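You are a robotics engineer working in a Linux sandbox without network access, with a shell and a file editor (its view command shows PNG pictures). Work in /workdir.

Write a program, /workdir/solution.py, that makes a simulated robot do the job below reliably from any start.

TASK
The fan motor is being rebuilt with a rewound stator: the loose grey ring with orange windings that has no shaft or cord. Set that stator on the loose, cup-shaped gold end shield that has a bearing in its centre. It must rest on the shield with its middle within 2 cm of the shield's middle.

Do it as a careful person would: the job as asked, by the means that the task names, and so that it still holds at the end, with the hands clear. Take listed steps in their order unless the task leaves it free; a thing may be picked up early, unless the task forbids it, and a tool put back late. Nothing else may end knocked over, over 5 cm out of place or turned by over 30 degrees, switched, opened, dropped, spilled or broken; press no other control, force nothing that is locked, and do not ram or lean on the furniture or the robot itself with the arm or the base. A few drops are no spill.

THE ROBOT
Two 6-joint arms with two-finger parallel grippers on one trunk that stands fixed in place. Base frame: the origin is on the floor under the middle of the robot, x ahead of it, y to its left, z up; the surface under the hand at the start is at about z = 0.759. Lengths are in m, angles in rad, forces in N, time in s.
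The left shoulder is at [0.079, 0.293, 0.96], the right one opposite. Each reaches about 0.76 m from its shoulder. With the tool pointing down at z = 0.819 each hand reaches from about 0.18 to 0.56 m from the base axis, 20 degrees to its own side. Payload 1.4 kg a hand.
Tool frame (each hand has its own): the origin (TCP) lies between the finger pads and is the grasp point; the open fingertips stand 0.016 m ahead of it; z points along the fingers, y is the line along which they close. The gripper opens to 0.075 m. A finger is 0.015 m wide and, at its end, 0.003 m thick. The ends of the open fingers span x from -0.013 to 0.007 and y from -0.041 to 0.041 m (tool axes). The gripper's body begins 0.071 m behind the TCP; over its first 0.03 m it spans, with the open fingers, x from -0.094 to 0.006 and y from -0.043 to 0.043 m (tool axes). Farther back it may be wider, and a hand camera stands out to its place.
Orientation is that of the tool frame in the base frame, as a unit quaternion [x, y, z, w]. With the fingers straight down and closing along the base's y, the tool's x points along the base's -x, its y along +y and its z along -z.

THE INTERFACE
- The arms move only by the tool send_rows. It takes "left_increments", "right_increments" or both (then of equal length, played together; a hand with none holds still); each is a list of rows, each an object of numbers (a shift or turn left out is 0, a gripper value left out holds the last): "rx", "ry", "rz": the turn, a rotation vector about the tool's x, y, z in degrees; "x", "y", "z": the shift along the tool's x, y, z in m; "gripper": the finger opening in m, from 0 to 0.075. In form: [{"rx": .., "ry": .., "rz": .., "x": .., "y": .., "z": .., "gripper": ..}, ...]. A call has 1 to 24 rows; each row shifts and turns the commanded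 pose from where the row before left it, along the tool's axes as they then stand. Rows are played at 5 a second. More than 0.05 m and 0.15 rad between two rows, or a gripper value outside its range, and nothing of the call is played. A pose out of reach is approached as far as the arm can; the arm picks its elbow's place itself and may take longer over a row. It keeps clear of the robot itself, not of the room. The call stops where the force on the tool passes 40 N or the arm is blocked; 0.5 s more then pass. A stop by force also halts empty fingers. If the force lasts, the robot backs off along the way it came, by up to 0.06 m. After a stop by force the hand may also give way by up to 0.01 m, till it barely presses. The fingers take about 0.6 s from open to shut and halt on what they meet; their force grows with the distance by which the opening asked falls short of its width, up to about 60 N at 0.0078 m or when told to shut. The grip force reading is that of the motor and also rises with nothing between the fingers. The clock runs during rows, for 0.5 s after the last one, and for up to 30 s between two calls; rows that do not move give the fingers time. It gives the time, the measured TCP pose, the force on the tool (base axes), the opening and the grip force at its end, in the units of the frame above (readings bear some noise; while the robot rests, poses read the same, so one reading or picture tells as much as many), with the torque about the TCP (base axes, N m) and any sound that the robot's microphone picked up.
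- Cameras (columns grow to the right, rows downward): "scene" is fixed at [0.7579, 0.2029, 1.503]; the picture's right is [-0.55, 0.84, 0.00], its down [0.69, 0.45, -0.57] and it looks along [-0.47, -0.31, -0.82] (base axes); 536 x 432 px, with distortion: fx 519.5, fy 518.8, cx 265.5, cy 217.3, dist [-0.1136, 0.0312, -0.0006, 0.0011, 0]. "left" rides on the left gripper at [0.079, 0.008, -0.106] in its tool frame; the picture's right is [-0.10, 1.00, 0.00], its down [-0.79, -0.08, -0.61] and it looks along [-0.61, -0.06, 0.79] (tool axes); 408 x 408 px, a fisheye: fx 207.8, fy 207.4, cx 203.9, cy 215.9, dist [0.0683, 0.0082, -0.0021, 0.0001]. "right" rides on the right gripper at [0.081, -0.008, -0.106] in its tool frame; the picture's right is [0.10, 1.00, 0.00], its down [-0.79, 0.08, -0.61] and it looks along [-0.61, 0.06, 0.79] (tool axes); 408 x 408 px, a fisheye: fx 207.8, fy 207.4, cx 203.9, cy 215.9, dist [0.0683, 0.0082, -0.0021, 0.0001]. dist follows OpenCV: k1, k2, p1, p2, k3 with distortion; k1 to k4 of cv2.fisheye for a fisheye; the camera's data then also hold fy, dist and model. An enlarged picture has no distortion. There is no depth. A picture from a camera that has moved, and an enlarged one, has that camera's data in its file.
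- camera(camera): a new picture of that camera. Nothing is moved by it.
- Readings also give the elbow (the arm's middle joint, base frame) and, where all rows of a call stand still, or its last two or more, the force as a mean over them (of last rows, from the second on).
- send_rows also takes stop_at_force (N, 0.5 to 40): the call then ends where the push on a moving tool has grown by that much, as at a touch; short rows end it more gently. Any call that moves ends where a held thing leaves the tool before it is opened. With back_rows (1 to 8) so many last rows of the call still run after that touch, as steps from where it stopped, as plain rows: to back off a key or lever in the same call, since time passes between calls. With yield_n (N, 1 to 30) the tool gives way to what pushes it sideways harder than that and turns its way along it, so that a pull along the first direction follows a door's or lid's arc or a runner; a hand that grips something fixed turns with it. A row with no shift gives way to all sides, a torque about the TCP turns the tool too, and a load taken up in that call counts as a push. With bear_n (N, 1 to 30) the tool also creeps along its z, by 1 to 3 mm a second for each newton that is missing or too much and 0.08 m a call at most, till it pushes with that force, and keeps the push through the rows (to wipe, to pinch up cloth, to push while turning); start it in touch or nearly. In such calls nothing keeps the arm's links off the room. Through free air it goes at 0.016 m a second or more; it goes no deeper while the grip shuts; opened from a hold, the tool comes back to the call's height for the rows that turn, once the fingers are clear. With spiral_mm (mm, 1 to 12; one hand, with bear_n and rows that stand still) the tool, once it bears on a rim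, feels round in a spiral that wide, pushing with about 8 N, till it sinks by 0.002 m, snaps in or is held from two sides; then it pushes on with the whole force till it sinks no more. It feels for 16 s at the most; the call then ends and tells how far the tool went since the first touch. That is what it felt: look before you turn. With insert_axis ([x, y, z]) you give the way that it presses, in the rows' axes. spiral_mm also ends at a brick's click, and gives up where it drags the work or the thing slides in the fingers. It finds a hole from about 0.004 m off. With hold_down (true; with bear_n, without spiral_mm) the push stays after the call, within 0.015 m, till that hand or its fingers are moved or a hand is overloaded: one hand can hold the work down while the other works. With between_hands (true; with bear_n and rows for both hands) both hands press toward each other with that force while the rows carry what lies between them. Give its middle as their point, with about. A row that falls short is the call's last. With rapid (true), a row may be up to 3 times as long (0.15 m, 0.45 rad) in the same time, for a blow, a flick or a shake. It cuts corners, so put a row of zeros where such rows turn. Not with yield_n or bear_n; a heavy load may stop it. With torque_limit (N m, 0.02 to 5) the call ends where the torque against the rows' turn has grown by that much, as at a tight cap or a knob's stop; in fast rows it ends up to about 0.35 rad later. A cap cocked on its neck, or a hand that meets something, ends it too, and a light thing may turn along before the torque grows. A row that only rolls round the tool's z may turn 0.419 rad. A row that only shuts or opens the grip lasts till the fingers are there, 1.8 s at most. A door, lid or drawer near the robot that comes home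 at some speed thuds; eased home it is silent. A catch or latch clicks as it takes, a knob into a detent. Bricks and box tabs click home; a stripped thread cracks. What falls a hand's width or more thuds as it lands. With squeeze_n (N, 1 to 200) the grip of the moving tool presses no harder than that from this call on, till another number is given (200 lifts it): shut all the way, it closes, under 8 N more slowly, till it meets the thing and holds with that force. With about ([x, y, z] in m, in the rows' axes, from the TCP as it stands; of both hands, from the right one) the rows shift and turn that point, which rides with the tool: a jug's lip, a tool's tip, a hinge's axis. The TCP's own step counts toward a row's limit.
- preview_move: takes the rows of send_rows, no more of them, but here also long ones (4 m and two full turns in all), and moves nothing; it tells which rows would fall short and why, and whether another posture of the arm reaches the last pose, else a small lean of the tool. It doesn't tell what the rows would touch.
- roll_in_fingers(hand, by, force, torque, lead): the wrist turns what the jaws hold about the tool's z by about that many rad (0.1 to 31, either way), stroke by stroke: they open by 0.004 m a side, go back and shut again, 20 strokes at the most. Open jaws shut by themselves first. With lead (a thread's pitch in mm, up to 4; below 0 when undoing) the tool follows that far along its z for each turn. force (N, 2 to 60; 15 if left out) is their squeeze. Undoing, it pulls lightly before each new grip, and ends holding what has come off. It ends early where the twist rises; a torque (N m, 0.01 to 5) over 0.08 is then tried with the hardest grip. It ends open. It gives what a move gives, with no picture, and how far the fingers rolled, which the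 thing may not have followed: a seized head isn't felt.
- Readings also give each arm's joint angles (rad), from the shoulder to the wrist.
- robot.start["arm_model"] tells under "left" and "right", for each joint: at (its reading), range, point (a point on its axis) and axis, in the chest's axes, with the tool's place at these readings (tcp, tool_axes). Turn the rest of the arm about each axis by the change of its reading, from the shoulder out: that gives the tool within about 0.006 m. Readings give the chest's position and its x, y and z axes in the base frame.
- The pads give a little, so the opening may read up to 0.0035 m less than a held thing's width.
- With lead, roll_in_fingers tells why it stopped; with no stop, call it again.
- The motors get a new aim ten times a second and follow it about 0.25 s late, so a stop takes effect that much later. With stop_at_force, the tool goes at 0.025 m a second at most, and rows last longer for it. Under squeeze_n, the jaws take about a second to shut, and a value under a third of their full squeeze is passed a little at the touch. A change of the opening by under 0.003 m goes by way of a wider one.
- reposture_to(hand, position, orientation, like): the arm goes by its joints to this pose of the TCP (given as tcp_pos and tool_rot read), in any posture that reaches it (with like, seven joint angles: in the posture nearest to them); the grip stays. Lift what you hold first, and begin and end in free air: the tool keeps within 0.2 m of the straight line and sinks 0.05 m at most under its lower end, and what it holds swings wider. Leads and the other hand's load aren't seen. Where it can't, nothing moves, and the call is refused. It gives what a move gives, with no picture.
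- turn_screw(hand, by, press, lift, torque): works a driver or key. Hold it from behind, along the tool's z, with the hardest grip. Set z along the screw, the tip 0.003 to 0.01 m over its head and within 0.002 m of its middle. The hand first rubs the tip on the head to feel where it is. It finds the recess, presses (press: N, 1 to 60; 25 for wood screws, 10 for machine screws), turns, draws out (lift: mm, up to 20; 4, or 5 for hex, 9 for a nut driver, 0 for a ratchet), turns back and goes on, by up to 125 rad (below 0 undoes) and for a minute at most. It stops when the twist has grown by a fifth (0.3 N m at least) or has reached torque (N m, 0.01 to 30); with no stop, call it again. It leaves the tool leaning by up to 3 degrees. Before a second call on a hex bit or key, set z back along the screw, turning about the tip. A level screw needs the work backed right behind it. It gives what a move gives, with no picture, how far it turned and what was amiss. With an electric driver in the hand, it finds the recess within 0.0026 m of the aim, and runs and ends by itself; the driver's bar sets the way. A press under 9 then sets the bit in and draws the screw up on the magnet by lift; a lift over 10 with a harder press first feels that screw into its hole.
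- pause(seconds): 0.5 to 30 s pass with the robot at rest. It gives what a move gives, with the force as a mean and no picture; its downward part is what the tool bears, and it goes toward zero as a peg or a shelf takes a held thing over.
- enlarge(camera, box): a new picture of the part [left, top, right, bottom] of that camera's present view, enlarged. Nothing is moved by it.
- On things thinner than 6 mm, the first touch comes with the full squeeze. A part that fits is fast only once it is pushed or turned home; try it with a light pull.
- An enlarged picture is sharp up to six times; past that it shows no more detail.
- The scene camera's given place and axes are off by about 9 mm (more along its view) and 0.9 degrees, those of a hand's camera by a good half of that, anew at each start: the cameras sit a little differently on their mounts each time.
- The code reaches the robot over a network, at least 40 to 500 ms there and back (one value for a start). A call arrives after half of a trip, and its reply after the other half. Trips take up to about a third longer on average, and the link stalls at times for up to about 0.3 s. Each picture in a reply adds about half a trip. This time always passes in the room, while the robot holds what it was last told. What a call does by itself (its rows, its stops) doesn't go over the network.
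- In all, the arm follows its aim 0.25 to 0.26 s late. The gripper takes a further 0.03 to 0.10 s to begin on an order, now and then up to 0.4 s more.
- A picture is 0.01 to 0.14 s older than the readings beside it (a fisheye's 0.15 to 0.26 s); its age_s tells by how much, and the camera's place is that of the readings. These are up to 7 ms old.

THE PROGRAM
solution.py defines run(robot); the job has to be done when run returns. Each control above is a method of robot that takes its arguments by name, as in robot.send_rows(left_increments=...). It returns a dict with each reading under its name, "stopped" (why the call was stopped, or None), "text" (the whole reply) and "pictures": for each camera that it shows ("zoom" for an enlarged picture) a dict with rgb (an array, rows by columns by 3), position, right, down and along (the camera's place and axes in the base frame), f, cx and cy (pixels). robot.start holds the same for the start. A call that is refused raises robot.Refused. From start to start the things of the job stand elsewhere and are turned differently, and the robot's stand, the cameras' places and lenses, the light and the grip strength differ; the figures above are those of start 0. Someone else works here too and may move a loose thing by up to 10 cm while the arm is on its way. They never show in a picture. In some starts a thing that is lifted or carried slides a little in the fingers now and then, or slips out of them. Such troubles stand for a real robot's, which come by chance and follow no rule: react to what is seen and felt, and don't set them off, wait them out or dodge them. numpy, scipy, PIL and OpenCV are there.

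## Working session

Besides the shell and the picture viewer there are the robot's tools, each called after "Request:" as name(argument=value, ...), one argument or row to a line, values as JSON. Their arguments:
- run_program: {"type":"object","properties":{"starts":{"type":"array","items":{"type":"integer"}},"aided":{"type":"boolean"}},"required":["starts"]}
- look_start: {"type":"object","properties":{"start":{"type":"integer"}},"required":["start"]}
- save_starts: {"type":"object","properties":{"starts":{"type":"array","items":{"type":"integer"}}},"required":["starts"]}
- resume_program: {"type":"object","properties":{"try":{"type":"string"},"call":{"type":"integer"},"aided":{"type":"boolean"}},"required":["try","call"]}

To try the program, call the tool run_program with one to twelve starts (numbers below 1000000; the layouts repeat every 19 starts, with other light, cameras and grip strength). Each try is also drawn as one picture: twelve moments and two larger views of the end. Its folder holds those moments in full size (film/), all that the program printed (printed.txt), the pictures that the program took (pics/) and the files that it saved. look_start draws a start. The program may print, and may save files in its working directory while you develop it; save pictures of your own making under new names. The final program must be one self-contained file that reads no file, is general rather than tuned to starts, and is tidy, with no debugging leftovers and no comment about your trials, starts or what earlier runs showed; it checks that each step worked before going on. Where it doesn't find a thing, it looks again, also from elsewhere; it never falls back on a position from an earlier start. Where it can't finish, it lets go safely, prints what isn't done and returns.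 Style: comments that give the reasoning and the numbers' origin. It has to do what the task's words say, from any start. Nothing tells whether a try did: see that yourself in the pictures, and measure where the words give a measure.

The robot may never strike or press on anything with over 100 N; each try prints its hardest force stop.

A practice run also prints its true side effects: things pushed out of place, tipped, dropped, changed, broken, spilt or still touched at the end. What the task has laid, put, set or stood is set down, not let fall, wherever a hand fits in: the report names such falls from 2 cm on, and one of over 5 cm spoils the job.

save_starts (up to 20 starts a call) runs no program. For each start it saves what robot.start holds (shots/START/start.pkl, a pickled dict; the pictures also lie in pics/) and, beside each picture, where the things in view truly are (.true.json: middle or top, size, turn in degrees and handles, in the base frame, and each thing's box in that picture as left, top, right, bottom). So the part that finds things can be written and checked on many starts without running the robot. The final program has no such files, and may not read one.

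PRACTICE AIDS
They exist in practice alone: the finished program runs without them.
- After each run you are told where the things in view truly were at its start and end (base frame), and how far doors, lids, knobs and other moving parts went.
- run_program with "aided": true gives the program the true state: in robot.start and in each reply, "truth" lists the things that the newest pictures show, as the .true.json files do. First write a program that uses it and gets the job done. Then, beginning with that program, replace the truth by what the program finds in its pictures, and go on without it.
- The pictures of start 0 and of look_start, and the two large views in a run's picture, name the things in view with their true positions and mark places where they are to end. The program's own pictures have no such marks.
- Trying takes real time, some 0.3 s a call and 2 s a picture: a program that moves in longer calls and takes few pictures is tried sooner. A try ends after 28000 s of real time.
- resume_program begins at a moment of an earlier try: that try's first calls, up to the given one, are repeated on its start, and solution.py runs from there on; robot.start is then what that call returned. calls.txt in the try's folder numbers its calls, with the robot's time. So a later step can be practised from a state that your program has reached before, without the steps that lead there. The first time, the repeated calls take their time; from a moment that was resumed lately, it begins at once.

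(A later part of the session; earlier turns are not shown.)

Request:
run_program(
  starts=[900,901,902,903,904,905,906,907,908,909],
  aided=false,
)

```text
start 900: the program ran to its end; ended at 82 s after 100 calls; force stops 0; side effects: none; picture: runs/051_start900/film.png
truly, at the start (base frame, m): rewound stator middle [0.215, -0.377, 0.782], turned 171.0 degrees; front end shield middle [0.259, -0.176, 0.771], turned -155.0 degrees; cross-head screwdriver middle [0.705, -0.422, 0.771], turned 43.0 degrees; meter switch middle [0.516, -0.76, 0.782], turned to 0.0 degrees (shut 0.0, open 90.0)
truly, at the end (base frame, m): rewound stator middle [0.263, -0.175, 0.79], turned -119.0 degrees; front end shield middle [0.263, -0.175, 0.771], turned -157.0 degrees; plain yoke clamp middle [0.568, -0.271, 0.763], turned 22.0 degrees
truly, parts that move: meter switch turns from 0 (shut) to 90 (open) degrees: 0 at the start, 0 to 0 on the way, 0 at the end
Done: the stator rests in the end shield, 1 mm off its middle.

start 901: the program ran to its end; ended at 235 s after 189 calls; force stops 0; side effects: none; picture: runs/051_start901/film.png
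truly, at the start (base frame, m): rewound stator middle [0.232, -0.461, 0.782], turned 142.0 degrees; front end shield middle [0.339, -0.056, 0.771], turned -50.0 degrees; long self-tapping screw middle [0.529, -0.24, 0.763], turned -154.0 degrees; plain yoke clamp middle [0.568, -0.271, 0.763], turned 22.0 degrees; worn bearing middle [0.627, -0.058, 0.763], turned -90.0 degrees; motor cover middle [0.714, -0.014, 0.865], turned -3.0 degrees
truly, at the end (base frame, m): rewound stator middle [0.344, -0.055, 0.79], turned -124.0 degrees; front end shield middle [0.344, -0.055, 0.771], turned -49.0 degrees; long self-tapping screw middle [0.529, -0.24, 0.763], turned -154.0 degrees; worn bearing middle [0.627, -0.058, 0.763], turned -90.0 degrees; motor screw middle [0.569, -0.253, 0.763], turned 93.0 degrees; plain yoke clamp middle [0.568, -0.271, 0.763], turned 22.0 degrees; motor cover middle [0.714, -0.014, 0.865], turned -3.0 degrees; motor cowl middle [0.75, -0.044, 0.815], turned -95.0 degrees; right front guard clip middle [0.754, -0.128, 0.815], turned to 90.0 degrees (shut 0.0, open 90.0)
truly, parts that move: meter switch turns from 0 (shut) to 90 (open) degrees: 0 at the start, 0 to 0 on the way, 0 at the end; left front guard clip turns from 0 (shut) to 90 (open) degrees: 90 at the start, 90 to 90 on the way, 90 at the end; right front guard clip turns from 0 (shut) to 90 (open) degrees: 90 at the start, 90 to 90 on the way, 90 at the end
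Setback: the stator has slid in the fingers.
Setback: the stator has slid in the fingers.
Done: the stator rests in the end shield, 2 mm off its middle.

start 902: the program ran to its end; ended at 78 s after 77 calls; force stops 0; side effects: none; picture: runs/051_start902/film.png
truly, at the start (base frame, m): rewound stator middle [0.231, -0.455, 0.782], turned 165.0 degrees; front end shield middle [0.363, -0.173, 0.771], turned -5.0 degrees; long self-tapping screw middle [0.529, -0.24, 0.763], turned -154.0 degrees; plain yoke clamp middle [0.568, -0.271, 0.763], turned 22.0 degrees; motor screw middle [0.569, -0.253, 0.763], turned 93.0 degrees
truly, at the end (base frame, m): rewound stator middle [0.365, -0.172, 0.79], turned -113.0 degrees; front end shield middle [0.366, -0.172, 0.771], turned -7.0 degrees; long self-tapping screw middle [0.529, -0.24, 0.763], turned -154.0 degrees; motor screw middle [0.569, -0.253, 0.763], turned 93.0 degrees; plain yoke clamp middle [0.568, -0.271, 0.763], turned 22.0 degrees; motor cover middle [0.714, -0.014, 0.865], turned -3.0 degrees; green motor lead middle [0.716, -0.353, 0.768]; motor cowl middle [0.75, -0.044, 0.815], turned -95.0 degrees; cross-head screwdriver middle [0.705, -0.422, 0.771], turned 43.0 degrees; rear end shield middle [0.776, -0.262, 0.797], turned -91.0 degrees; wound stator middle [0.775, -0.293, 0.797], turned -91.0 degrees; rotor shaft middle [0.775, -0.297, 0.797], turned to 0.0 degrees (shut 0.0, open 360.0); steel-bushed yoke clamp middle [0.632, -0.504, 0.763], turned -40.0 degrees
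truly, parts that move: meter switch turns from 0 (shut) to 90 (open) degrees: 0 at the start, 0 to 0 on the way, 0 at the end; right front guard clip turns from 0 (shut) to 90 (open) degrees: 90 at the start, 90 to 90 on the way, 90 at the end; rotor shaft turns from 0 (shut) to 360 (open) degrees: 0 at the start, 0 to 0 on the way, 0 at the end; left front guard clip turns from 0 (shut) to 90 (open) degrees: 90 at the start, 90 to 90 on the way, 90 at the end
Done: the stator rests in the end shield, 1 mm off its middle.

start 903: the program ran to its end; ended at 71 s after 74 calls; force stops 0; side effects: none; picture: runs/051_start903/film.png
truly, at the start (base frame, m): rewound stator middle [0.525, -0.15, 0.782], turned -46.0 degrees; front end shield middle [0.457, -0.005, 0.771], turned -10.0 degrees; worn bearing middle [0.59, 0.367, 0.763], turned -45.0 degrees; plain yoke clamp middle [0.699, 0.175, 0.763], turned 67.0 degrees; left front guard clip middle [0.534, 0.453, 0.838], turned to 90.0 degrees (shut 0.0, open 90.0)
truly, at the end (base frame, m): rewound stator middle [0.46, -0.002, 0.79], turned -28.0 degrees; front end shield middle [0.459, -0.003, 0.771], turned -12.0 degrees; plain yoke clamp middle [0.699, 0.175, 0.763], turned 67.0 degrees; worn bearing middle [0.59, 0.367, 0.763], turned -45.0 degrees
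truly, parts that move: left front guard clip turns from 0 (shut) to 90 (open) degrees: 90 at the start, 90 to 90 on the way, 90 at the end
Done: the stator rests in the end shield, 1 mm off its middle.

start 904: the program ran to its end; ended at 91 s after 71 calls; force stops 0; side effects: none; picture: runs/051_start904/film.png
truly, at the start (base frame, m): rewound stator middle [0.542, -0.175, 0.782], turned -168.0 degrees; front end shield middle [0.448, 0.051, 0.771], turned -177.0 degrees; plain yoke clamp middle [0.629, 0.175, 0.763], turned 67.0 degrees; worn bearing middle [0.52, 0.367, 0.763], turned -45.0 degrees
truly, at the end (base frame, m): rewound stator middle [0.451, 0.055, 0.79], turned -141.0 degrees; front end shield middle [0.451, 0.054, 0.771], turned -179.0 degrees; long self-tapping screw middle [0.58, 0.169, 0.763], turned -109.0 degrees; motor screw middle [0.617, 0.188, 0.763], turned 138.0 degrees; plain yoke clamp middle [0.629, 0.175, 0.763], turned 67.0 degrees; worn bearing middle [0.52, 0.367, 0.763], turned -45.0 degrees; left front guard clip middle [0.464, 0.453, 0.838], turned to 90.0 degrees (shut 0.0, open 90.0); green motor lead middle [0.792, 0.221, 0.768]; cross-head screwdriver middle [0.832, 0.164, 0.771], turned 88.0 degrees; steel-bushed yoke clamp middle [0.838, 0.056, 0.763], turned 5.0 degrees; motor cover middle [0.55, 0.46, 0.865], turned 42.0 degrees; rear end shield middle [0.769, 0.328, 0.797], turned -46.0 degrees; wound stator middle [0.791, 0.305, 0.797], turned -46.0 degrees; rotor shaft middle [0.794, 0.303, 0.797], turned to 0.0 degrees (shut 0.0, open 360.0)
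truly, parts that move: left front guard clip turns from 0 (shut) to 90 (open) degrees: 90 at the start, 90 to 90 on the way, 90 at the end; meter switch turns from 0 (shut) to 90 (open) degrees: 0 at the start, 0 to 0 on the way, 0 at the end; rotor shaft turns from 0 (shut) to 360 (open) degrees: 0 at the start, 0 to 0 on the way, 0 at the end; right front guard clip turns from 0 (shut) to 90 (open) degrees: 90 at the start, 90 to 90 on the way, 90 at the end
Done: the stator rests in the end shield, 1 mm off its middle.

start 905: the program ran to its end; ended at 85 s after 76 calls; force stops 0; side effects: none; picture: runs/051_start905/film.png
truly, at the start (base frame, m): rewound stator middle [0.62, -0.037, 0.782], turned 9.0 degrees; front end shield middle [0.39, 0.035, 0.771], turned 50.0 degrees; left front guard clip middle [0.534, 0.453, 0.838], turned to 90.0 degrees (shut 0.0, open 90.0); worn bearing middle [0.59, 0.367, 0.763], turned -45.0 degrees; long self-tapping screw middle [0.65, 0.169, 0.763], turned -109.0 degrees; motor screw middle [0.687, 0.188, 0.763], turned 138.0 degrees; motor cover middle [0.62, 0.46, 0.865], turned 42.0 degrees; plain yoke clamp middle [0.699, 0.175, 0.763], turned 67.0 degrees; motor cowl middle [0.668, 0.464, 0.815], turned -50.0 degrees
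truly, at the end (base frame, m): rewound stator middle [0.393, 0.039, 0.79], turned 30.0 degrees; front end shield middle [0.393, 0.038, 0.771], turned 48.0 degrees; long self-tapping screw middle [0.65, 0.169, 0.763], turned -109.0 degrees; motor screw middle [0.687, 0.188, 0.763], turned 138.0 degrees; plain yoke clamp middle [0.699, 0.175, 0.763], turned 67.0 degrees; worn bearing middle [0.59, 0.367, 0.763], turned -45.0 degrees; left front guard clip middle [0.534, 0.453, 0.838], turned to 90.0 degrees (shut 0.0, open 90.0)
truly, parts that move: left front guard clip turns from 0 (shut) to 90 (open) degrees: 90 at the start, 90 to 90 on the way, 90 at the end; rotor shaft turns from 0 (shut) to 360 (open) degrees: 0 at the start, 0 to 0 on the way, 0 at the end
Done: the stator rests in the end shield, 1 mm off its middle.

start 906: the program ran to its end; ended at 92 s after 74 calls; force stops 0; side effects: none; picture: runs/051_start906/film.png
truly, at the start (base frame, m): rewound stator middle [0.456, -0.07, 0.782], turned -48.0 degrees; front end shield middle [0.414, 0.11, 0.771], turned -16.0 degrees; worn bearing middle [0.519, 0.367, 0.763], turned -45.0 degrees; plain yoke clamp middle [0.629, 0.175, 0.763], turned 67.0 degrees; left front guard clip middle [0.464, 0.453, 0.838], turned to 90.0 degrees (shut 0.0, open 90.0); motor cover middle [0.55, 0.46, 0.865], turned 42.0 degrees
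truly, at the end (base frame, m): rewound stator middle [0.417, 0.11, 0.79], turned -39.0 degrees; front end shield middle [0.417, 0.109, 0.771], turned -18.0 degrees; long self-tapping screw middle [0.579, 0.169, 0.763], turned -109.0 degrees; motor screw middle [0.616, 0.189, 0.763], turned 138.0 degrees; plain yoke clamp middle [0.629, 0.175, 0.763], turned 67.0 degrees; worn bearing middle [0.519, 0.367, 0.763], turned -45.0 degrees; left front guard clip middle [0.464, 0.453, 0.838], turned to 90.0 degrees (shut 0.0, open 90.0); motor cover middle [0.55, 0.46, 0.865], turned 42.0 degrees; motor cowl middle [0.597, 0.464, 0.815], turned -50.0 degrees; green motor lead middle [0.792, 0.221, 0.768]; rear end shield middle [0.769, 0.328, 0.797], turned -46.0 degrees; cross-head screwdriver middle [0.832, 0.165, 0.771], turned 88.0 degrees; wound stator middle [0.79, 0.305, 0.797], turned -46.0 degrees; rotor shaft middle [0.793, 0.303, 0.797], turned to 0.0 degrees (shut 0.0, open 360.0)
truly, parts that move: left front guard clip turns from 0 (shut) to 90 (open) degrees: 90 at the start, 90 to 90 on the way, 90 at the end; right front guard clip turns from 0 (shut) to 90 (open) degrees: 90 at the start, 90 to 90 on the way, 90 at the end; rotor shaft turns from 0 (shut) to 360 (open) degrees: 0 at the start, 0 to 0 on the way, 0 at the end
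Done: the stator rests in the end shield, 1 mm off its middle.

start 907: the program ran to its end; ended at 84 s after 83 calls; force stops 0; side effects: none; picture: runs/051_start907/film.png
truly, at the start (base frame, m): rewound stator middle [0.575, -0.176, 0.782], turned -75.0 degrees; front end shield middle [0.401, 0.084, 0.771], turned 141.0 degrees; long self-tapping screw middle [0.579, 0.169, 0.763], turned -109.0 degrees; motor screw middle [0.616, 0.189, 0.763], turned 138.0 degrees; plain yoke clamp middle [0.629, 0.175, 0.763], turned 67.0 degrees; worn bearing middle [0.519, 0.367, 0.763], turned -45.0 degrees; left front guard clip middle [0.464, 0.453, 0.838], turned to 90.0 degrees (shut 0.0, open 90.0); motor cover middle [0.55, 0.46, 0.865], turned 42.0 degrees
truly, at the end (base frame, m): rewound stator middle [0.403, 0.087, 0.79], turned -45.0 degrees; front end shield middle [0.403, 0.087, 0.771], turned 143.0 degrees; long self-tapping screw middle [0.579, 0.169, 0.763], turned -109.0 degrees; motor screw middle [0.616, 0.189, 0.763], turned 138.0 degrees; plain yoke clamp middle [0.629, 0.175, 0.763], turned 67.0 degrees; worn bearing middle [0.519, 0.367, 0.763], turned -45.0 degrees; left front guard clip middle [0.464, 0.453, 0.838], turned to 90.0 degrees (shut 0.0, open 90.0); motor cover middle [0.55, 0.46, 0.865], turned 42.0 degrees; right front guard clip middle [0.659, 0.408, 0.815], turned to 90.0 degrees (shut 0.0, open 90.0); green motor lead middle [0.792, 0.221, 0.768]; motor cowl middle [0.597, 0.464, 0.815], turned -50.0 degrees
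truly, parts that move: left front guard clip turns from 0 (shut) to 90 (open) degrees: 90 at the start, 90 to 90 on the way, 90 at the end; meter switch turns from 0 (shut) to 90 (open) degrees: 0 at the start, 0 to 0 on the way, 0 at the end; right front guard clip turns from 0 (shut) to 90 (open) degrees: 90 at the start, 90 to 90 on the way, 90 at the end; rotor shaft turns from 0 (shut) to 360 (open) degrees: 0 at the start, 0 to 0 on the way, 0 at the end
Done: the stator rests in the end shield, 0 mm off its middle.

start 908: the program ran to its end; ended at 74 s after 75 calls; force stops 0; side effects: none; picture: runs/051_start908/film.png
truly, at the start (base frame, m): rewound stator middle [0.561, -0.097, 0.782], turned 175.0 degrees; front end shield middle [0.439, -0.056, 0.771], turned 83.0 degrees; long self-tapping screw middle [0.58, 0.169, 0.763], turned -109.0 degrees; motor screw middle [0.617, 0.188, 0.763], turned 138.0 degrees
truly, at the end (base frame, m): rewound stator middle [0.442, -0.053, 0.79], turned -176.0 degrees; front end shield middle [0.442, -0.054, 0.771], turned 81.0 degrees; long self-tapping screw middle [0.58, 0.169, 0.763], turned -109.0 degrees; plain yoke clamp middle [0.629, 0.175, 0.763], turned 67.0 degrees; motor screw middle [0.617, 0.188, 0.763], turned 138.0 degrees; left front guard clip middle [0.464, 0.453, 0.838], turned to 90.0 degrees (shut 0.0, open 90.0)
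truly, parts that move: left front guard clip turns from 0 (shut) to 90 (open) degrees: 90 at the start, 90 to 90 on the way, 90 at the end; meter switch turns from 0 (shut) to 90 (open) degrees: 0 at the start, 0 to 0 on the way, 0 at the end
Done: the stator rests in the end shield, 1 mm off its middle.

start 909: the program ran to its end; ended at 90 s after 78 calls; force stops 0; side effects: none; picture: runs/051_start909/film.png
truly, at the start (base frame, m): rewound stator middle [0.483, -0.083, 0.782], turned 155.0 degrees; front end shield middle [0.38, 0.218, 0.771], turned -130.0 degrees; left front guard clip middle [0.499, 0.488, 0.838], turned to 90.0 degrees (shut 0.0, open 90.0); worn bearing middle [0.555, 0.402, 0.763], turned -45.0 degrees; plain yoke clamp middle [0.664, 0.211, 0.763], turned 67.0 degrees
truly, at the end (base frame, m): rewound stator middle [0.384, 0.215, 0.79], turned -179.0 degrees; front end shield middle [0.383, 0.216, 0.771], turned -132.0 degrees; long self-tapping screw middle [0.615, 0.204, 0.763], turned -109.0 degrees; left front guard clip middle [0.499, 0.488, 0.838], turned to 90.0 degrees (shut 0.0, open 90.0); motor screw middle [0.652, 0.224, 0.763], turned 138.0 degrees; plain yoke clamp middle [0.664, 0.211, 0.763], turned 67.0 degrees; motor cover middle [0.585, 0.495, 0.865], turned 42.0 degrees; fibre spacer middle [0.732, 0.286, 0.761], turned -70.0 degrees; motor cowl middle [0.633, 0.5, 0.815], turned -50.0 degrees; rear fan guard middle [0.621, 0.565, 0.835], turned -44.0 degrees; fan yoke middle [0.622, 0.562, 0.817], turned -6.0 degrees
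truly, parts that move: left front guard clip turns from 0 (shut) to 90 (open) degrees: 90 at the start, 90 to 90 on the way, 90 at the end; right front guard clip turns from 0 (shut) to 90 (open) degrees: 90 at the start, 90 to 90 on the way, 90 at the end; rotor shaft turns from 0 (shut) to 360 (open) degrees: 0 at the start, 0 to 0 on the way, 0 at the end
Done: the stator rests in the end shield, 1 mm off its middle.
```

```bash
cd /workdir; md5sum solution.py; wc solution.py; ls
```

```text
47b4fee71e5cc3b17b6d9c07828dce86  solution.py
 1264  8588 63329 solution.py
dev
mk.sh
pics
runs
shots
solution.py
solution_final36.py
solution_final_b.py
solution_keep.py
src
src_v1
src_v2
src_v3
src_v4
src_v5
src_v6
src_v7
start0
```

Request:
run_program(
  starts=[910,911,912,913,914,915,916,917,918,919],
)

```text
start 910: the program ran to its end; ended at 86 s after 75 calls; force stops 0; side effects: none; picture: runs/052_start910/film.png
truly, at the start (base frame, m): rewound stator middle [0.619, -0.123, 0.782], turned 120.0 degrees; front end shield middle [0.359, 0.016, 0.771], turned 76.0 degrees; long self-tapping screw middle [0.58, 0.169, 0.763], turned -109.0 degrees; motor screw middle [0.617, 0.188, 0.763], turned 138.0 degrees; plain yoke clamp middle [0.629, 0.175, 0.763], turned 67.0 degrees; worn bearing middle [0.52, 0.367, 0.763], turned -45.0 degrees; left front guard clip middle [0.464, 0.453, 0.838], turned to 90.0 degrees (shut 0.0, open 90.0); motor cover middle [0.55, 0.46, 0.865], turned 42.0 degrees
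truly, at the end (base frame, m): rewound stator middle [0.364, 0.02, 0.79], turned 148.0 degrees; front end shield middle [0.364, 0.019, 0.771], turned 75.0 degrees; long self-tapping screw middle [0.58, 0.169, 0.763], turned -109.0 degrees; motor screw middle [0.617, 0.188, 0.763], turned 138.0 degrees; plain yoke clamp middle [0.629, 0.175, 0.763], turned 67.0 degrees; worn bearing middle [0.52, 0.367, 0.763], turned -45.0 degrees; left front guard clip middle [0.464, 0.453, 0.838], turned to 90.0 degrees (shut 0.0, open 90.0)
truly, parts that move: left front guard clip turns from 0 (shut) to 90 (open) degrees: 90 at the start, 90 to 90 on the way, 90 at the end; meter switch turns from 0 (shut) to 90 (open) degrees: 0 at the start, 0 to 0 on the way, 0 at the end
Done: the stator rests in the end shield, 1 mm off its middle.

start 911: the program ran to its end; ended at 82 s after 74 calls; force stops 0; side effects: none; picture: runs/052_start911/film.png
truly, at the start (base frame, m): rewound stator middle [0.547, -0.032, 0.782], turned 139.0 degrees; front end shield middle [0.447, 0.065, 0.771], turned 24.0 degrees; left front guard clip middle [0.499, 0.488, 0.838], turned to 90.0 degrees (shut 0.0, open 90.0); worn bearing middle [0.555, 0.402, 0.763], turned -45.0 degrees; plain yoke clamp middle [0.664, 0.21, 0.763], turned 67.0 degrees
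truly, at the end (base frame, m): rewound stator middle [0.449, 0.065, 0.79], turned 153.0 degrees; front end shield middle [0.449, 0.066, 0.771], turned 22.0 degrees; long self-tapping screw middle [0.615, 0.204, 0.763], turned -109.0 degrees; motor screw middle [0.652, 0.224, 0.763], turned 138.0 degrees; plain yoke clamp middle [0.664, 0.21, 0.763], turned 67.0 degrees; fibre spacer middle [0.732, 0.286, 0.761], turned -70.0 degrees; lead ends middle [0.836, 0.174, 0.761], turned -45.0 degrees; left front guard clip middle [0.499, 0.488, 0.838], turned to 90.0 degrees (shut 0.0, open 90.0)
truly, parts that move: left front guard clip turns from 0 (shut) to 90 (open) degrees: 90 at the start, 90 to 90 on the way, 90 at the end; rotor shaft turns from 0 (shut) to 360 (open) degrees: 0 at the start, 0 to 0 on the way, 0 at the end; right front guard clip turns from 0 (shut) to 90 (open) degrees: 90 at the start, 90 to 90 on the way, 90 at the end
Done: the stator rests in the end shield, 2 mm off its middle.

start 912: the program ran to its end; ended at 76 s after 76 calls; force stops 0; side effects: none; picture: runs/052_start912/film.png
truly, at the start (base frame, m): rewound stator middle [0.558, -0.098, 0.782], turned 14.0 degrees; front end shield middle [0.45, 0.059, 0.771], turned 144.0 degrees; long self-tapping screw middle [0.579, 0.169, 0.763], turned -109.0 degrees; motor screw middle [0.616, 0.189, 0.763], turned 138.0 degrees; left front guard clip middle [0.464, 0.453, 0.838], turned to 90.0 degrees (shut 0.0, open 90.0); worn bearing middle [0.519, 0.367, 0.763], turned -45.0 degrees; plain yoke clamp middle [0.629, 0.175, 0.763], turned 67.0 degrees; motor cover middle [0.55, 0.46, 0.865], turned 42.0 degrees
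truly, at the end (base frame, m): rewound stator middle [0.452, 0.062, 0.79], turned 28.0 degrees; front end shield middle [0.452, 0.062, 0.771], turned 142.0 degrees; long self-tapping screw middle [0.579, 0.169, 0.763], turned -109.0 degrees; motor screw middle [0.616, 0.189, 0.763], turned 138.0 degrees; plain yoke clamp middle [0.629, 0.175, 0.763], turned 67.0 degrees; worn bearing middle [0.519, 0.367, 0.763], turned -45.0 degrees; left front guard clip middle [0.464, 0.453, 0.838], turned to 90.0 degrees (shut 0.0, open 90.0); green motor lead middle [0.792, 0.221, 0.768]; cross-head screwdriver middle [0.832, 0.165, 0.771], turned 88.0 degrees; steel-bushed yoke clamp middle [0.838, 0.056, 0.763], turned 5.0 degrees; motor cover middle [0.55, 0.46, 0.865], turned 42.0 degrees; rear end shield middle [0.769, 0.328, 0.797], turned -46.0 degrees; wound stator middle [0.79, 0.305, 0.797], turned -46.0 degrees; rotor shaft middle [0.793, 0.303, 0.797], turned to 0.0 degrees (shut 0.0, open 360.0); motor cowl middle [0.597, 0.464, 0.815], turned -50.0 degrees
truly, parts that move: left front guard clip turns from 0 (shut) to 90 (open) degrees: 90 at the start, 90 to 90 on the way, 90 at the end; meter switch turns from 0 (shut) to 90 (open) degrees: 0 at the start, 0 to 0 on the way, 0 at the end; rotor shaft turns from 0 (shut) to 360 (open) degrees: 0 at the start, 0 to 0 on the way, 0 at the end; right front guard clip turns from 0 (shut) to 90 (open) degrees: 90 at the start, 90 to 90 on the way, 90 at the end
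Done: the stator rests in the end shield, 1 mm off its middle.

start 913: the program ran to its end; ended at 108 s after 81 calls; force stops 0; side effects: none; picture: runs/052_start913/film.png
truly, at the start (base frame, m): rewound stator middle [0.268, -0.387, 0.782], turned 124.0 degrees; front end shield middle [0.309, -0.171, 0.771], turned -149.0 degrees; long self-tapping screw middle [0.529, -0.241, 0.763], turned -154.0 degrees; plain yoke clamp middle [0.568, -0.271, 0.763], turned 22.0 degrees
truly, at the end (base frame, m): rewound stator middle [0.31, -0.169, 0.79], turned 179.0 degrees; front end shield middle [0.31, -0.169, 0.771], turned -148.0 degrees; long self-tapping screw middle [0.529, -0.241, 0.763], turned -154.0 degrees; plain yoke clamp middle [0.568, -0.271, 0.763], turned 22.0 degrees; motor cover middle [0.714, -0.014, 0.865], turned -3.0 degrees
Done: the stator rests in the end shield, 1 mm off its middle.

start 914: the program ran to its end; ended at 105 s after 89 calls; force stops 0; side effects: none; picture: runs/052_start914/film.png
truly, at the start (base frame, m): rewound stator middle [0.625, -0.107, 0.782], turned 2.0 degrees; front end shield middle [0.359, 0.123, 0.771], turned -68.0 degrees; long self-tapping screw middle [0.615, 0.204, 0.763], turned -109.0 degrees; motor screw middle [0.652, 0.224, 0.763], turned 138.0 degrees; plain yoke clamp middle [0.664, 0.211, 0.763], turned 67.0 degrees; left front guard clip middle [0.499, 0.488, 0.838], turned to 90.0 degrees (shut 0.0, open 90.0); worn bearing middle [0.555, 0.402, 0.763], turned -45.0 degrees
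truly, at the end (base frame, m): rewound stator middle [0.361, 0.125, 0.79], turned 35.0 degrees; front end shield middle [0.36, 0.125, 0.771], turned -69.0 degrees; long self-tapping screw middle [0.615, 0.204, 0.763], turned -109.0 degrees; motor screw middle [0.652, 0.224, 0.763], turned 138.0 degrees; plain yoke clamp middle [0.664, 0.211, 0.763], turned 67.0 degrees; worn bearing middle [0.555, 0.402, 0.763], turned -45.0 degrees; left front guard clip middle [0.499, 0.488, 0.838], turned to 90.0 degrees (shut 0.0, open 90.0); motor cover middle [0.585, 0.495, 0.865], turned 42.0 degrees
truly, parts that move: left front guard clip turns from 0 (shut) to 90 (open) degrees: 90 at the start, 90 to 90 on the way, 90 at the end; meter switch turns from 0 (shut) to 90 (open) degrees: 0 at the start, 0 to 0 on the way, 0 at the end
Done: the stator rests in the end shield, 2 mm off its middle.

start 915: the program ran to its end; ended at 78 s after 70 calls; force stops 0; side effects: none; picture: runs/052_start915/film.png
truly, at the start (base frame, m): rewound stator middle [0.532, -0.202, 0.782], turned 99.0 degrees; front end shield middle [0.369, 0.151, 0.771], turned 75.0 degrees; long self-tapping screw middle [0.58, 0.169, 0.763], turned -109.0 degrees; left front guard clip middle [0.464, 0.453, 0.838], turned to 90.0 degrees (shut 0.0, open 90.0); worn bearing middle [0.52, 0.367, 0.763], turned -45.0 degrees; plain yoke clamp middle [0.629, 0.175, 0.763], turned 67.0 degrees; motor cover middle [0.55, 0.46, 0.865], turned 42.0 degrees
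truly, at the end (base frame, m): rewound stator middle [0.372, 0.155, 0.79], turned 137.0 degrees; front end shield middle [0.372, 0.154, 0.771], turned 74.0 degrees; long self-tapping screw middle [0.58, 0.169, 0.763], turned -109.0 degrees; motor screw middle [0.617, 0.188, 0.763], turned 138.0 degrees; plain yoke clamp middle [0.629, 0.175, 0.763], turned 67.0 degrees; worn bearing middle [0.52, 0.367, 0.763], turned -45.0 degrees; left front guard clip middle [0.464, 0.453, 0.838], turned to 90.0 degrees (shut 0.0, open 90.0); motor cover middle [0.55, 0.46, 0.865], turned 42.0 degrees; fibre spacer middle [0.697, 0.251, 0.761], turned -70.0 degrees; motor cowl middle [0.597, 0.464, 0.815], turned -50.0 degrees; rear fan guard middle [0.586, 0.529, 0.835], turned -44.0 degrees; green motor lead middle [0.792, 0.221, 0.768]; fan yoke middle [0.587, 0.527, 0.817], turned -7.0 degrees
truly, parts that move: left front guard clip turns from 0 (shut) to 90 (open) degrees: 90 at the start, 90 to 90 on the way, 90 at the end; meter switch turns from 0 (shut) to 90 (open) degrees: 0 at the start, 0 to 0 on the way, 0 at the end; right front guard clip turns from 0 (shut) to 90 (open) degrees: 90 at the start, 90 to 90 on the way, 90 at the end; rotor shaft turns from 0 (shut) to 360 (open) degrees: 0 at the start, 0 to 0 on the way, 0 at the end
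Done: the stator rests in the end shield, 1 mm off its middle.

start 916: the program ran to its end; ended at 83 s after 70 calls; force stops 0; side effects: none; picture: runs/052_start916/film.png
truly, at the start (base frame, m): rewound stator middle [0.274, -0.399, 0.782], turned 143.0 degrees; front end shield middle [0.248, -0.113, 0.771], turned 42.0 degrees; plain yoke clamp middle [0.568, -0.271, 0.763], turned 22.0 degrees
truly, at the end (base frame, m): rewound stator middle [0.248, -0.112, 0.79], turned -141.0 degrees; front end shield middle [0.248, -0.112, 0.771], turned 43.0 degrees; long self-tapping screw middle [0.529, -0.24, 0.763], turned -154.0 degrees; motor screw middle [0.569, -0.253, 0.763], turned 93.0 degrees; plain yoke clamp middle [0.568, -0.271, 0.763], turned 22.0 degrees
truly, parts that move: meter switch turns from 0 (shut) to 90 (open) degrees: 0 at the start, 0 to 0 on the way, 0 at the end
Done: the stator rests in the end shield, 2 mm off its middle.

start 917: the program ran to its end; ended at 97 s after 67 calls; force stops 0; side effects: none; picture: runs/052_start917/film.png
truly, at the start (base frame, m): rewound stator middle [0.272, -0.358, 0.782], turned 74.0 degrees; front end shield middle [0.282, -0.109, 0.771], turned -175.0 degrees; plain yoke clamp middle [0.568, -0.271, 0.763], turned 22.0 degrees; left front guard clip middle [0.648, 0.042, 0.838], turned to 90.0 degrees (shut 0.0, open 90.0); steel-bushed yoke clamp middle [0.632, -0.504, 0.763], turned -40.0 degrees; cross-head screwdriver middle [0.705, -0.422, 0.771], turned 43.0 degrees
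truly, at the end (base frame, m): rewound stator middle [0.283, -0.106, 0.79], turned 133.0 degrees; front end shield middle [0.283, -0.107, 0.771], turned -176.0 degrees; long self-tapping screw middle [0.529, -0.241, 0.763], turned -154.0 degrees; motor screw middle [0.569, -0.253, 0.763], turned 93.0 degrees; plain yoke clamp middle [0.568, -0.271, 0.763], turned 22.0 degrees; motor cover middle [0.714, -0.014, 0.865], turned -3.0 degrees
truly, parts that move: left front guard clip turns from 0 (shut) to 90 (open) degrees: 90 at the start, 90 to 90 on the way, 90 at the end
Done: the stator rests in the end shield, 2 mm off its middle.

start 918: the program ran to its end; ended at 77 s after 69 calls; force stops 0; side effects: none; picture: runs/052_start918/film.png
truly, at the start (base frame, m): rewound stator middle [0.374, -0.421, 0.782], turned -112.0 degrees; front end shield middle [0.27, -0.202, 0.771], turned 132.0 degrees
truly, at the end (base frame, m): rewound stator middle [0.274, -0.2, 0.79], turned -63.0 degrees; front end shield middle [0.275, -0.199, 0.771], turned 132.0 degrees; plain yoke clamp middle [0.568, -0.271, 0.763], turned 22.0 degrees
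truly, parts that move: rotor shaft turns from 0 (shut) to 360 (open) degrees: 0 at the start, 0 to 0 on the way, 0 at the end
Done: the stator rests in the end shield, 1 mm off its middle.

start 919: the program ran to its end; ended at 87 s after 79 calls; force stops 0; side effects: none; picture: runs/052_start919/film.png
truly, at the start (base frame, m): rewound stator middle [0.215, -0.377, 0.782], turned 171.0 degrees; front end shield middle [0.259, -0.176, 0.771], turned -155.0 degrees; plain yoke clamp middle [0.568, -0.271, 0.763], turned 22.0 degrees
truly, at the end (base frame, m): rewound stator middle [0.262, -0.172, 0.79], turned -116.0 degrees; front end shield middle [0.263, -0.173, 0.771], turned -158.0 degrees; plain yoke clamp middle [0.568, -0.271, 0.763], turned 22.0 degrees
Done: the stator rests in the end shield, 1 mm off its middle.
```

```bash
cd /workdir; md5sum solution.py; for d in runs/051_start9* runs/052_start9*; do echo "== $d"; cat $d/printed.txt | head -20; done; ls runs/052_start914; grep -n "open(\|pickle\|truth\|imwrite\|np.save" solution.py
```

```text
47b4fee71e5cc3b17b6d9c07828dce86  solution.py
== runs/051_start900
Done: the stator rests in the end shield, 1 mm off its middle.
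== runs/051_start901
Setback: the stator has slid in the fingers.
Setback: the stator has slid in the fingers.
Done: the stator rests in the end shield, 2 mm off its middle.
== runs/051_start902
Done: the stator rests in the end shield, 1 mm off its middle.
== runs/051_start903
Done: the stator rests in the end shield, 1 mm off its middle.
== runs/051_start904
Done: the stator rests in the end shield, 1 mm off its middle.
== runs/051_start905
Done: the stator rests in the end shield, 1 mm off its middle.
== runs/051_start906
Done: the stator rests in the end shield, 1 mm off its middle.
== runs/051_start907
Done: the stator rests in the end shield, 0 mm off its middle.
== runs/051_start908
Done: the stator rests in the end shield, 1 mm off its middle.
== runs/051_start909
Done: the stator rests in the end shield, 1 mm off its middle.
== runs/052_start910
Done: the stator rests in the end shield, 1 mm off its middle.
== runs/052_start911
Done: the stator rests in the end shield, 2 mm off its middle.
== runs/052_start912
Done: the stator rests in the end shield, 1 mm off its middle.
== runs/052_start913
Done: the stator rests in the end shield, 1 mm off its middle.
== runs/052_start914
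Done: the stator rests in the end shield, 2 mm off its middle.
== runs/052_start915
Done: the stator rests in the end shield, 1 mm off its middle.
== runs/052_start916
Done: the stator rests in the end shield, 2 mm off its middle.
== runs/052_start917
Done: the stator rests in the end shield, 2 mm off its middle.
== runs/052_start918
Done: the stator rests in the end shield, 1 mm off its middle.
== runs/052_start919
Done: the stator rests in the end shield, 1 mm off its middle.
calls.txt
film
film.png
pics
printed.txt
solution.py
```

View /workdir/runs/052_start914/film.png

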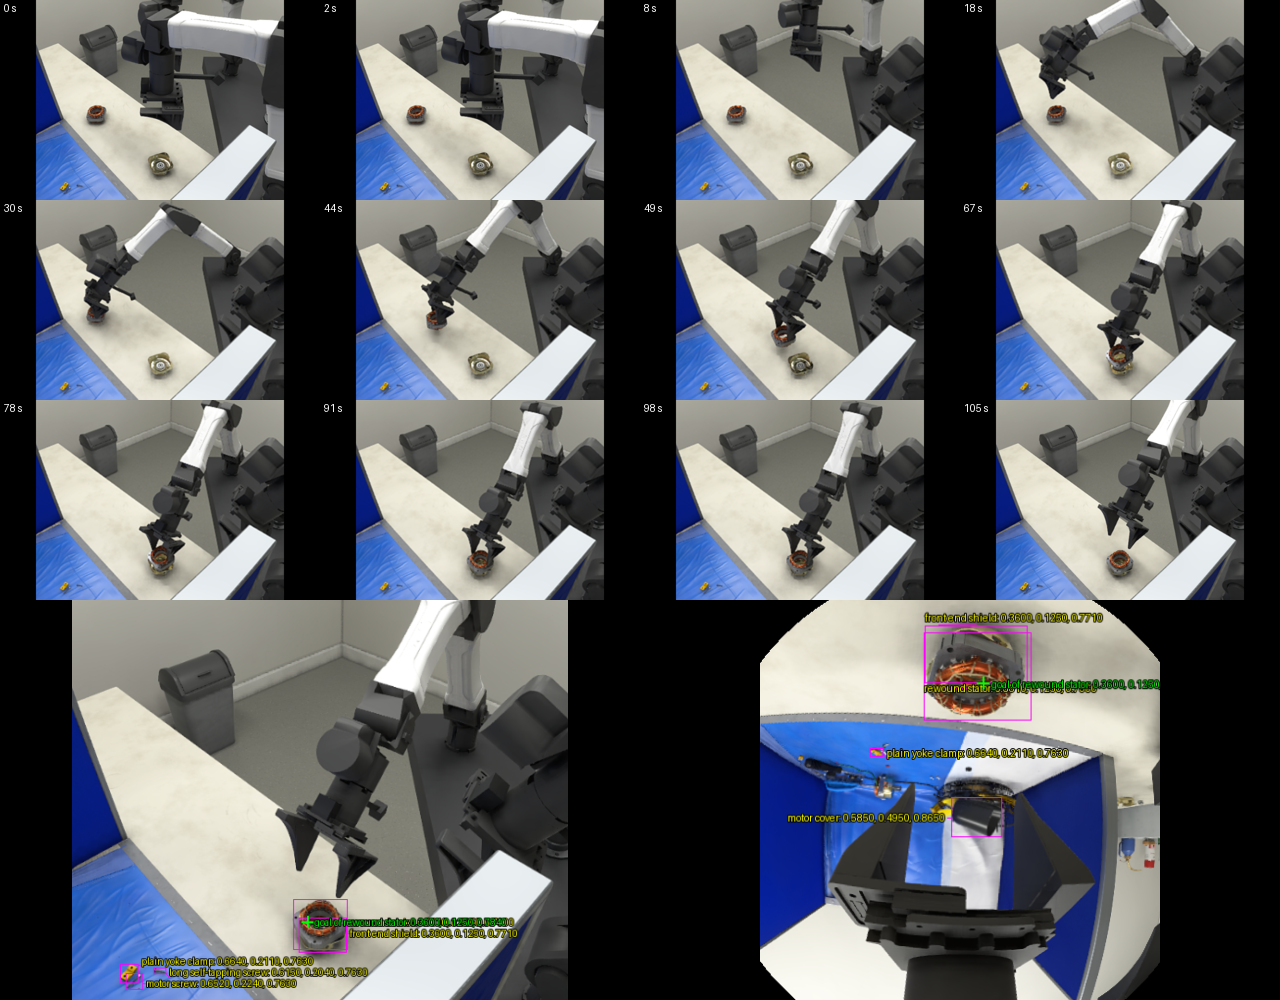

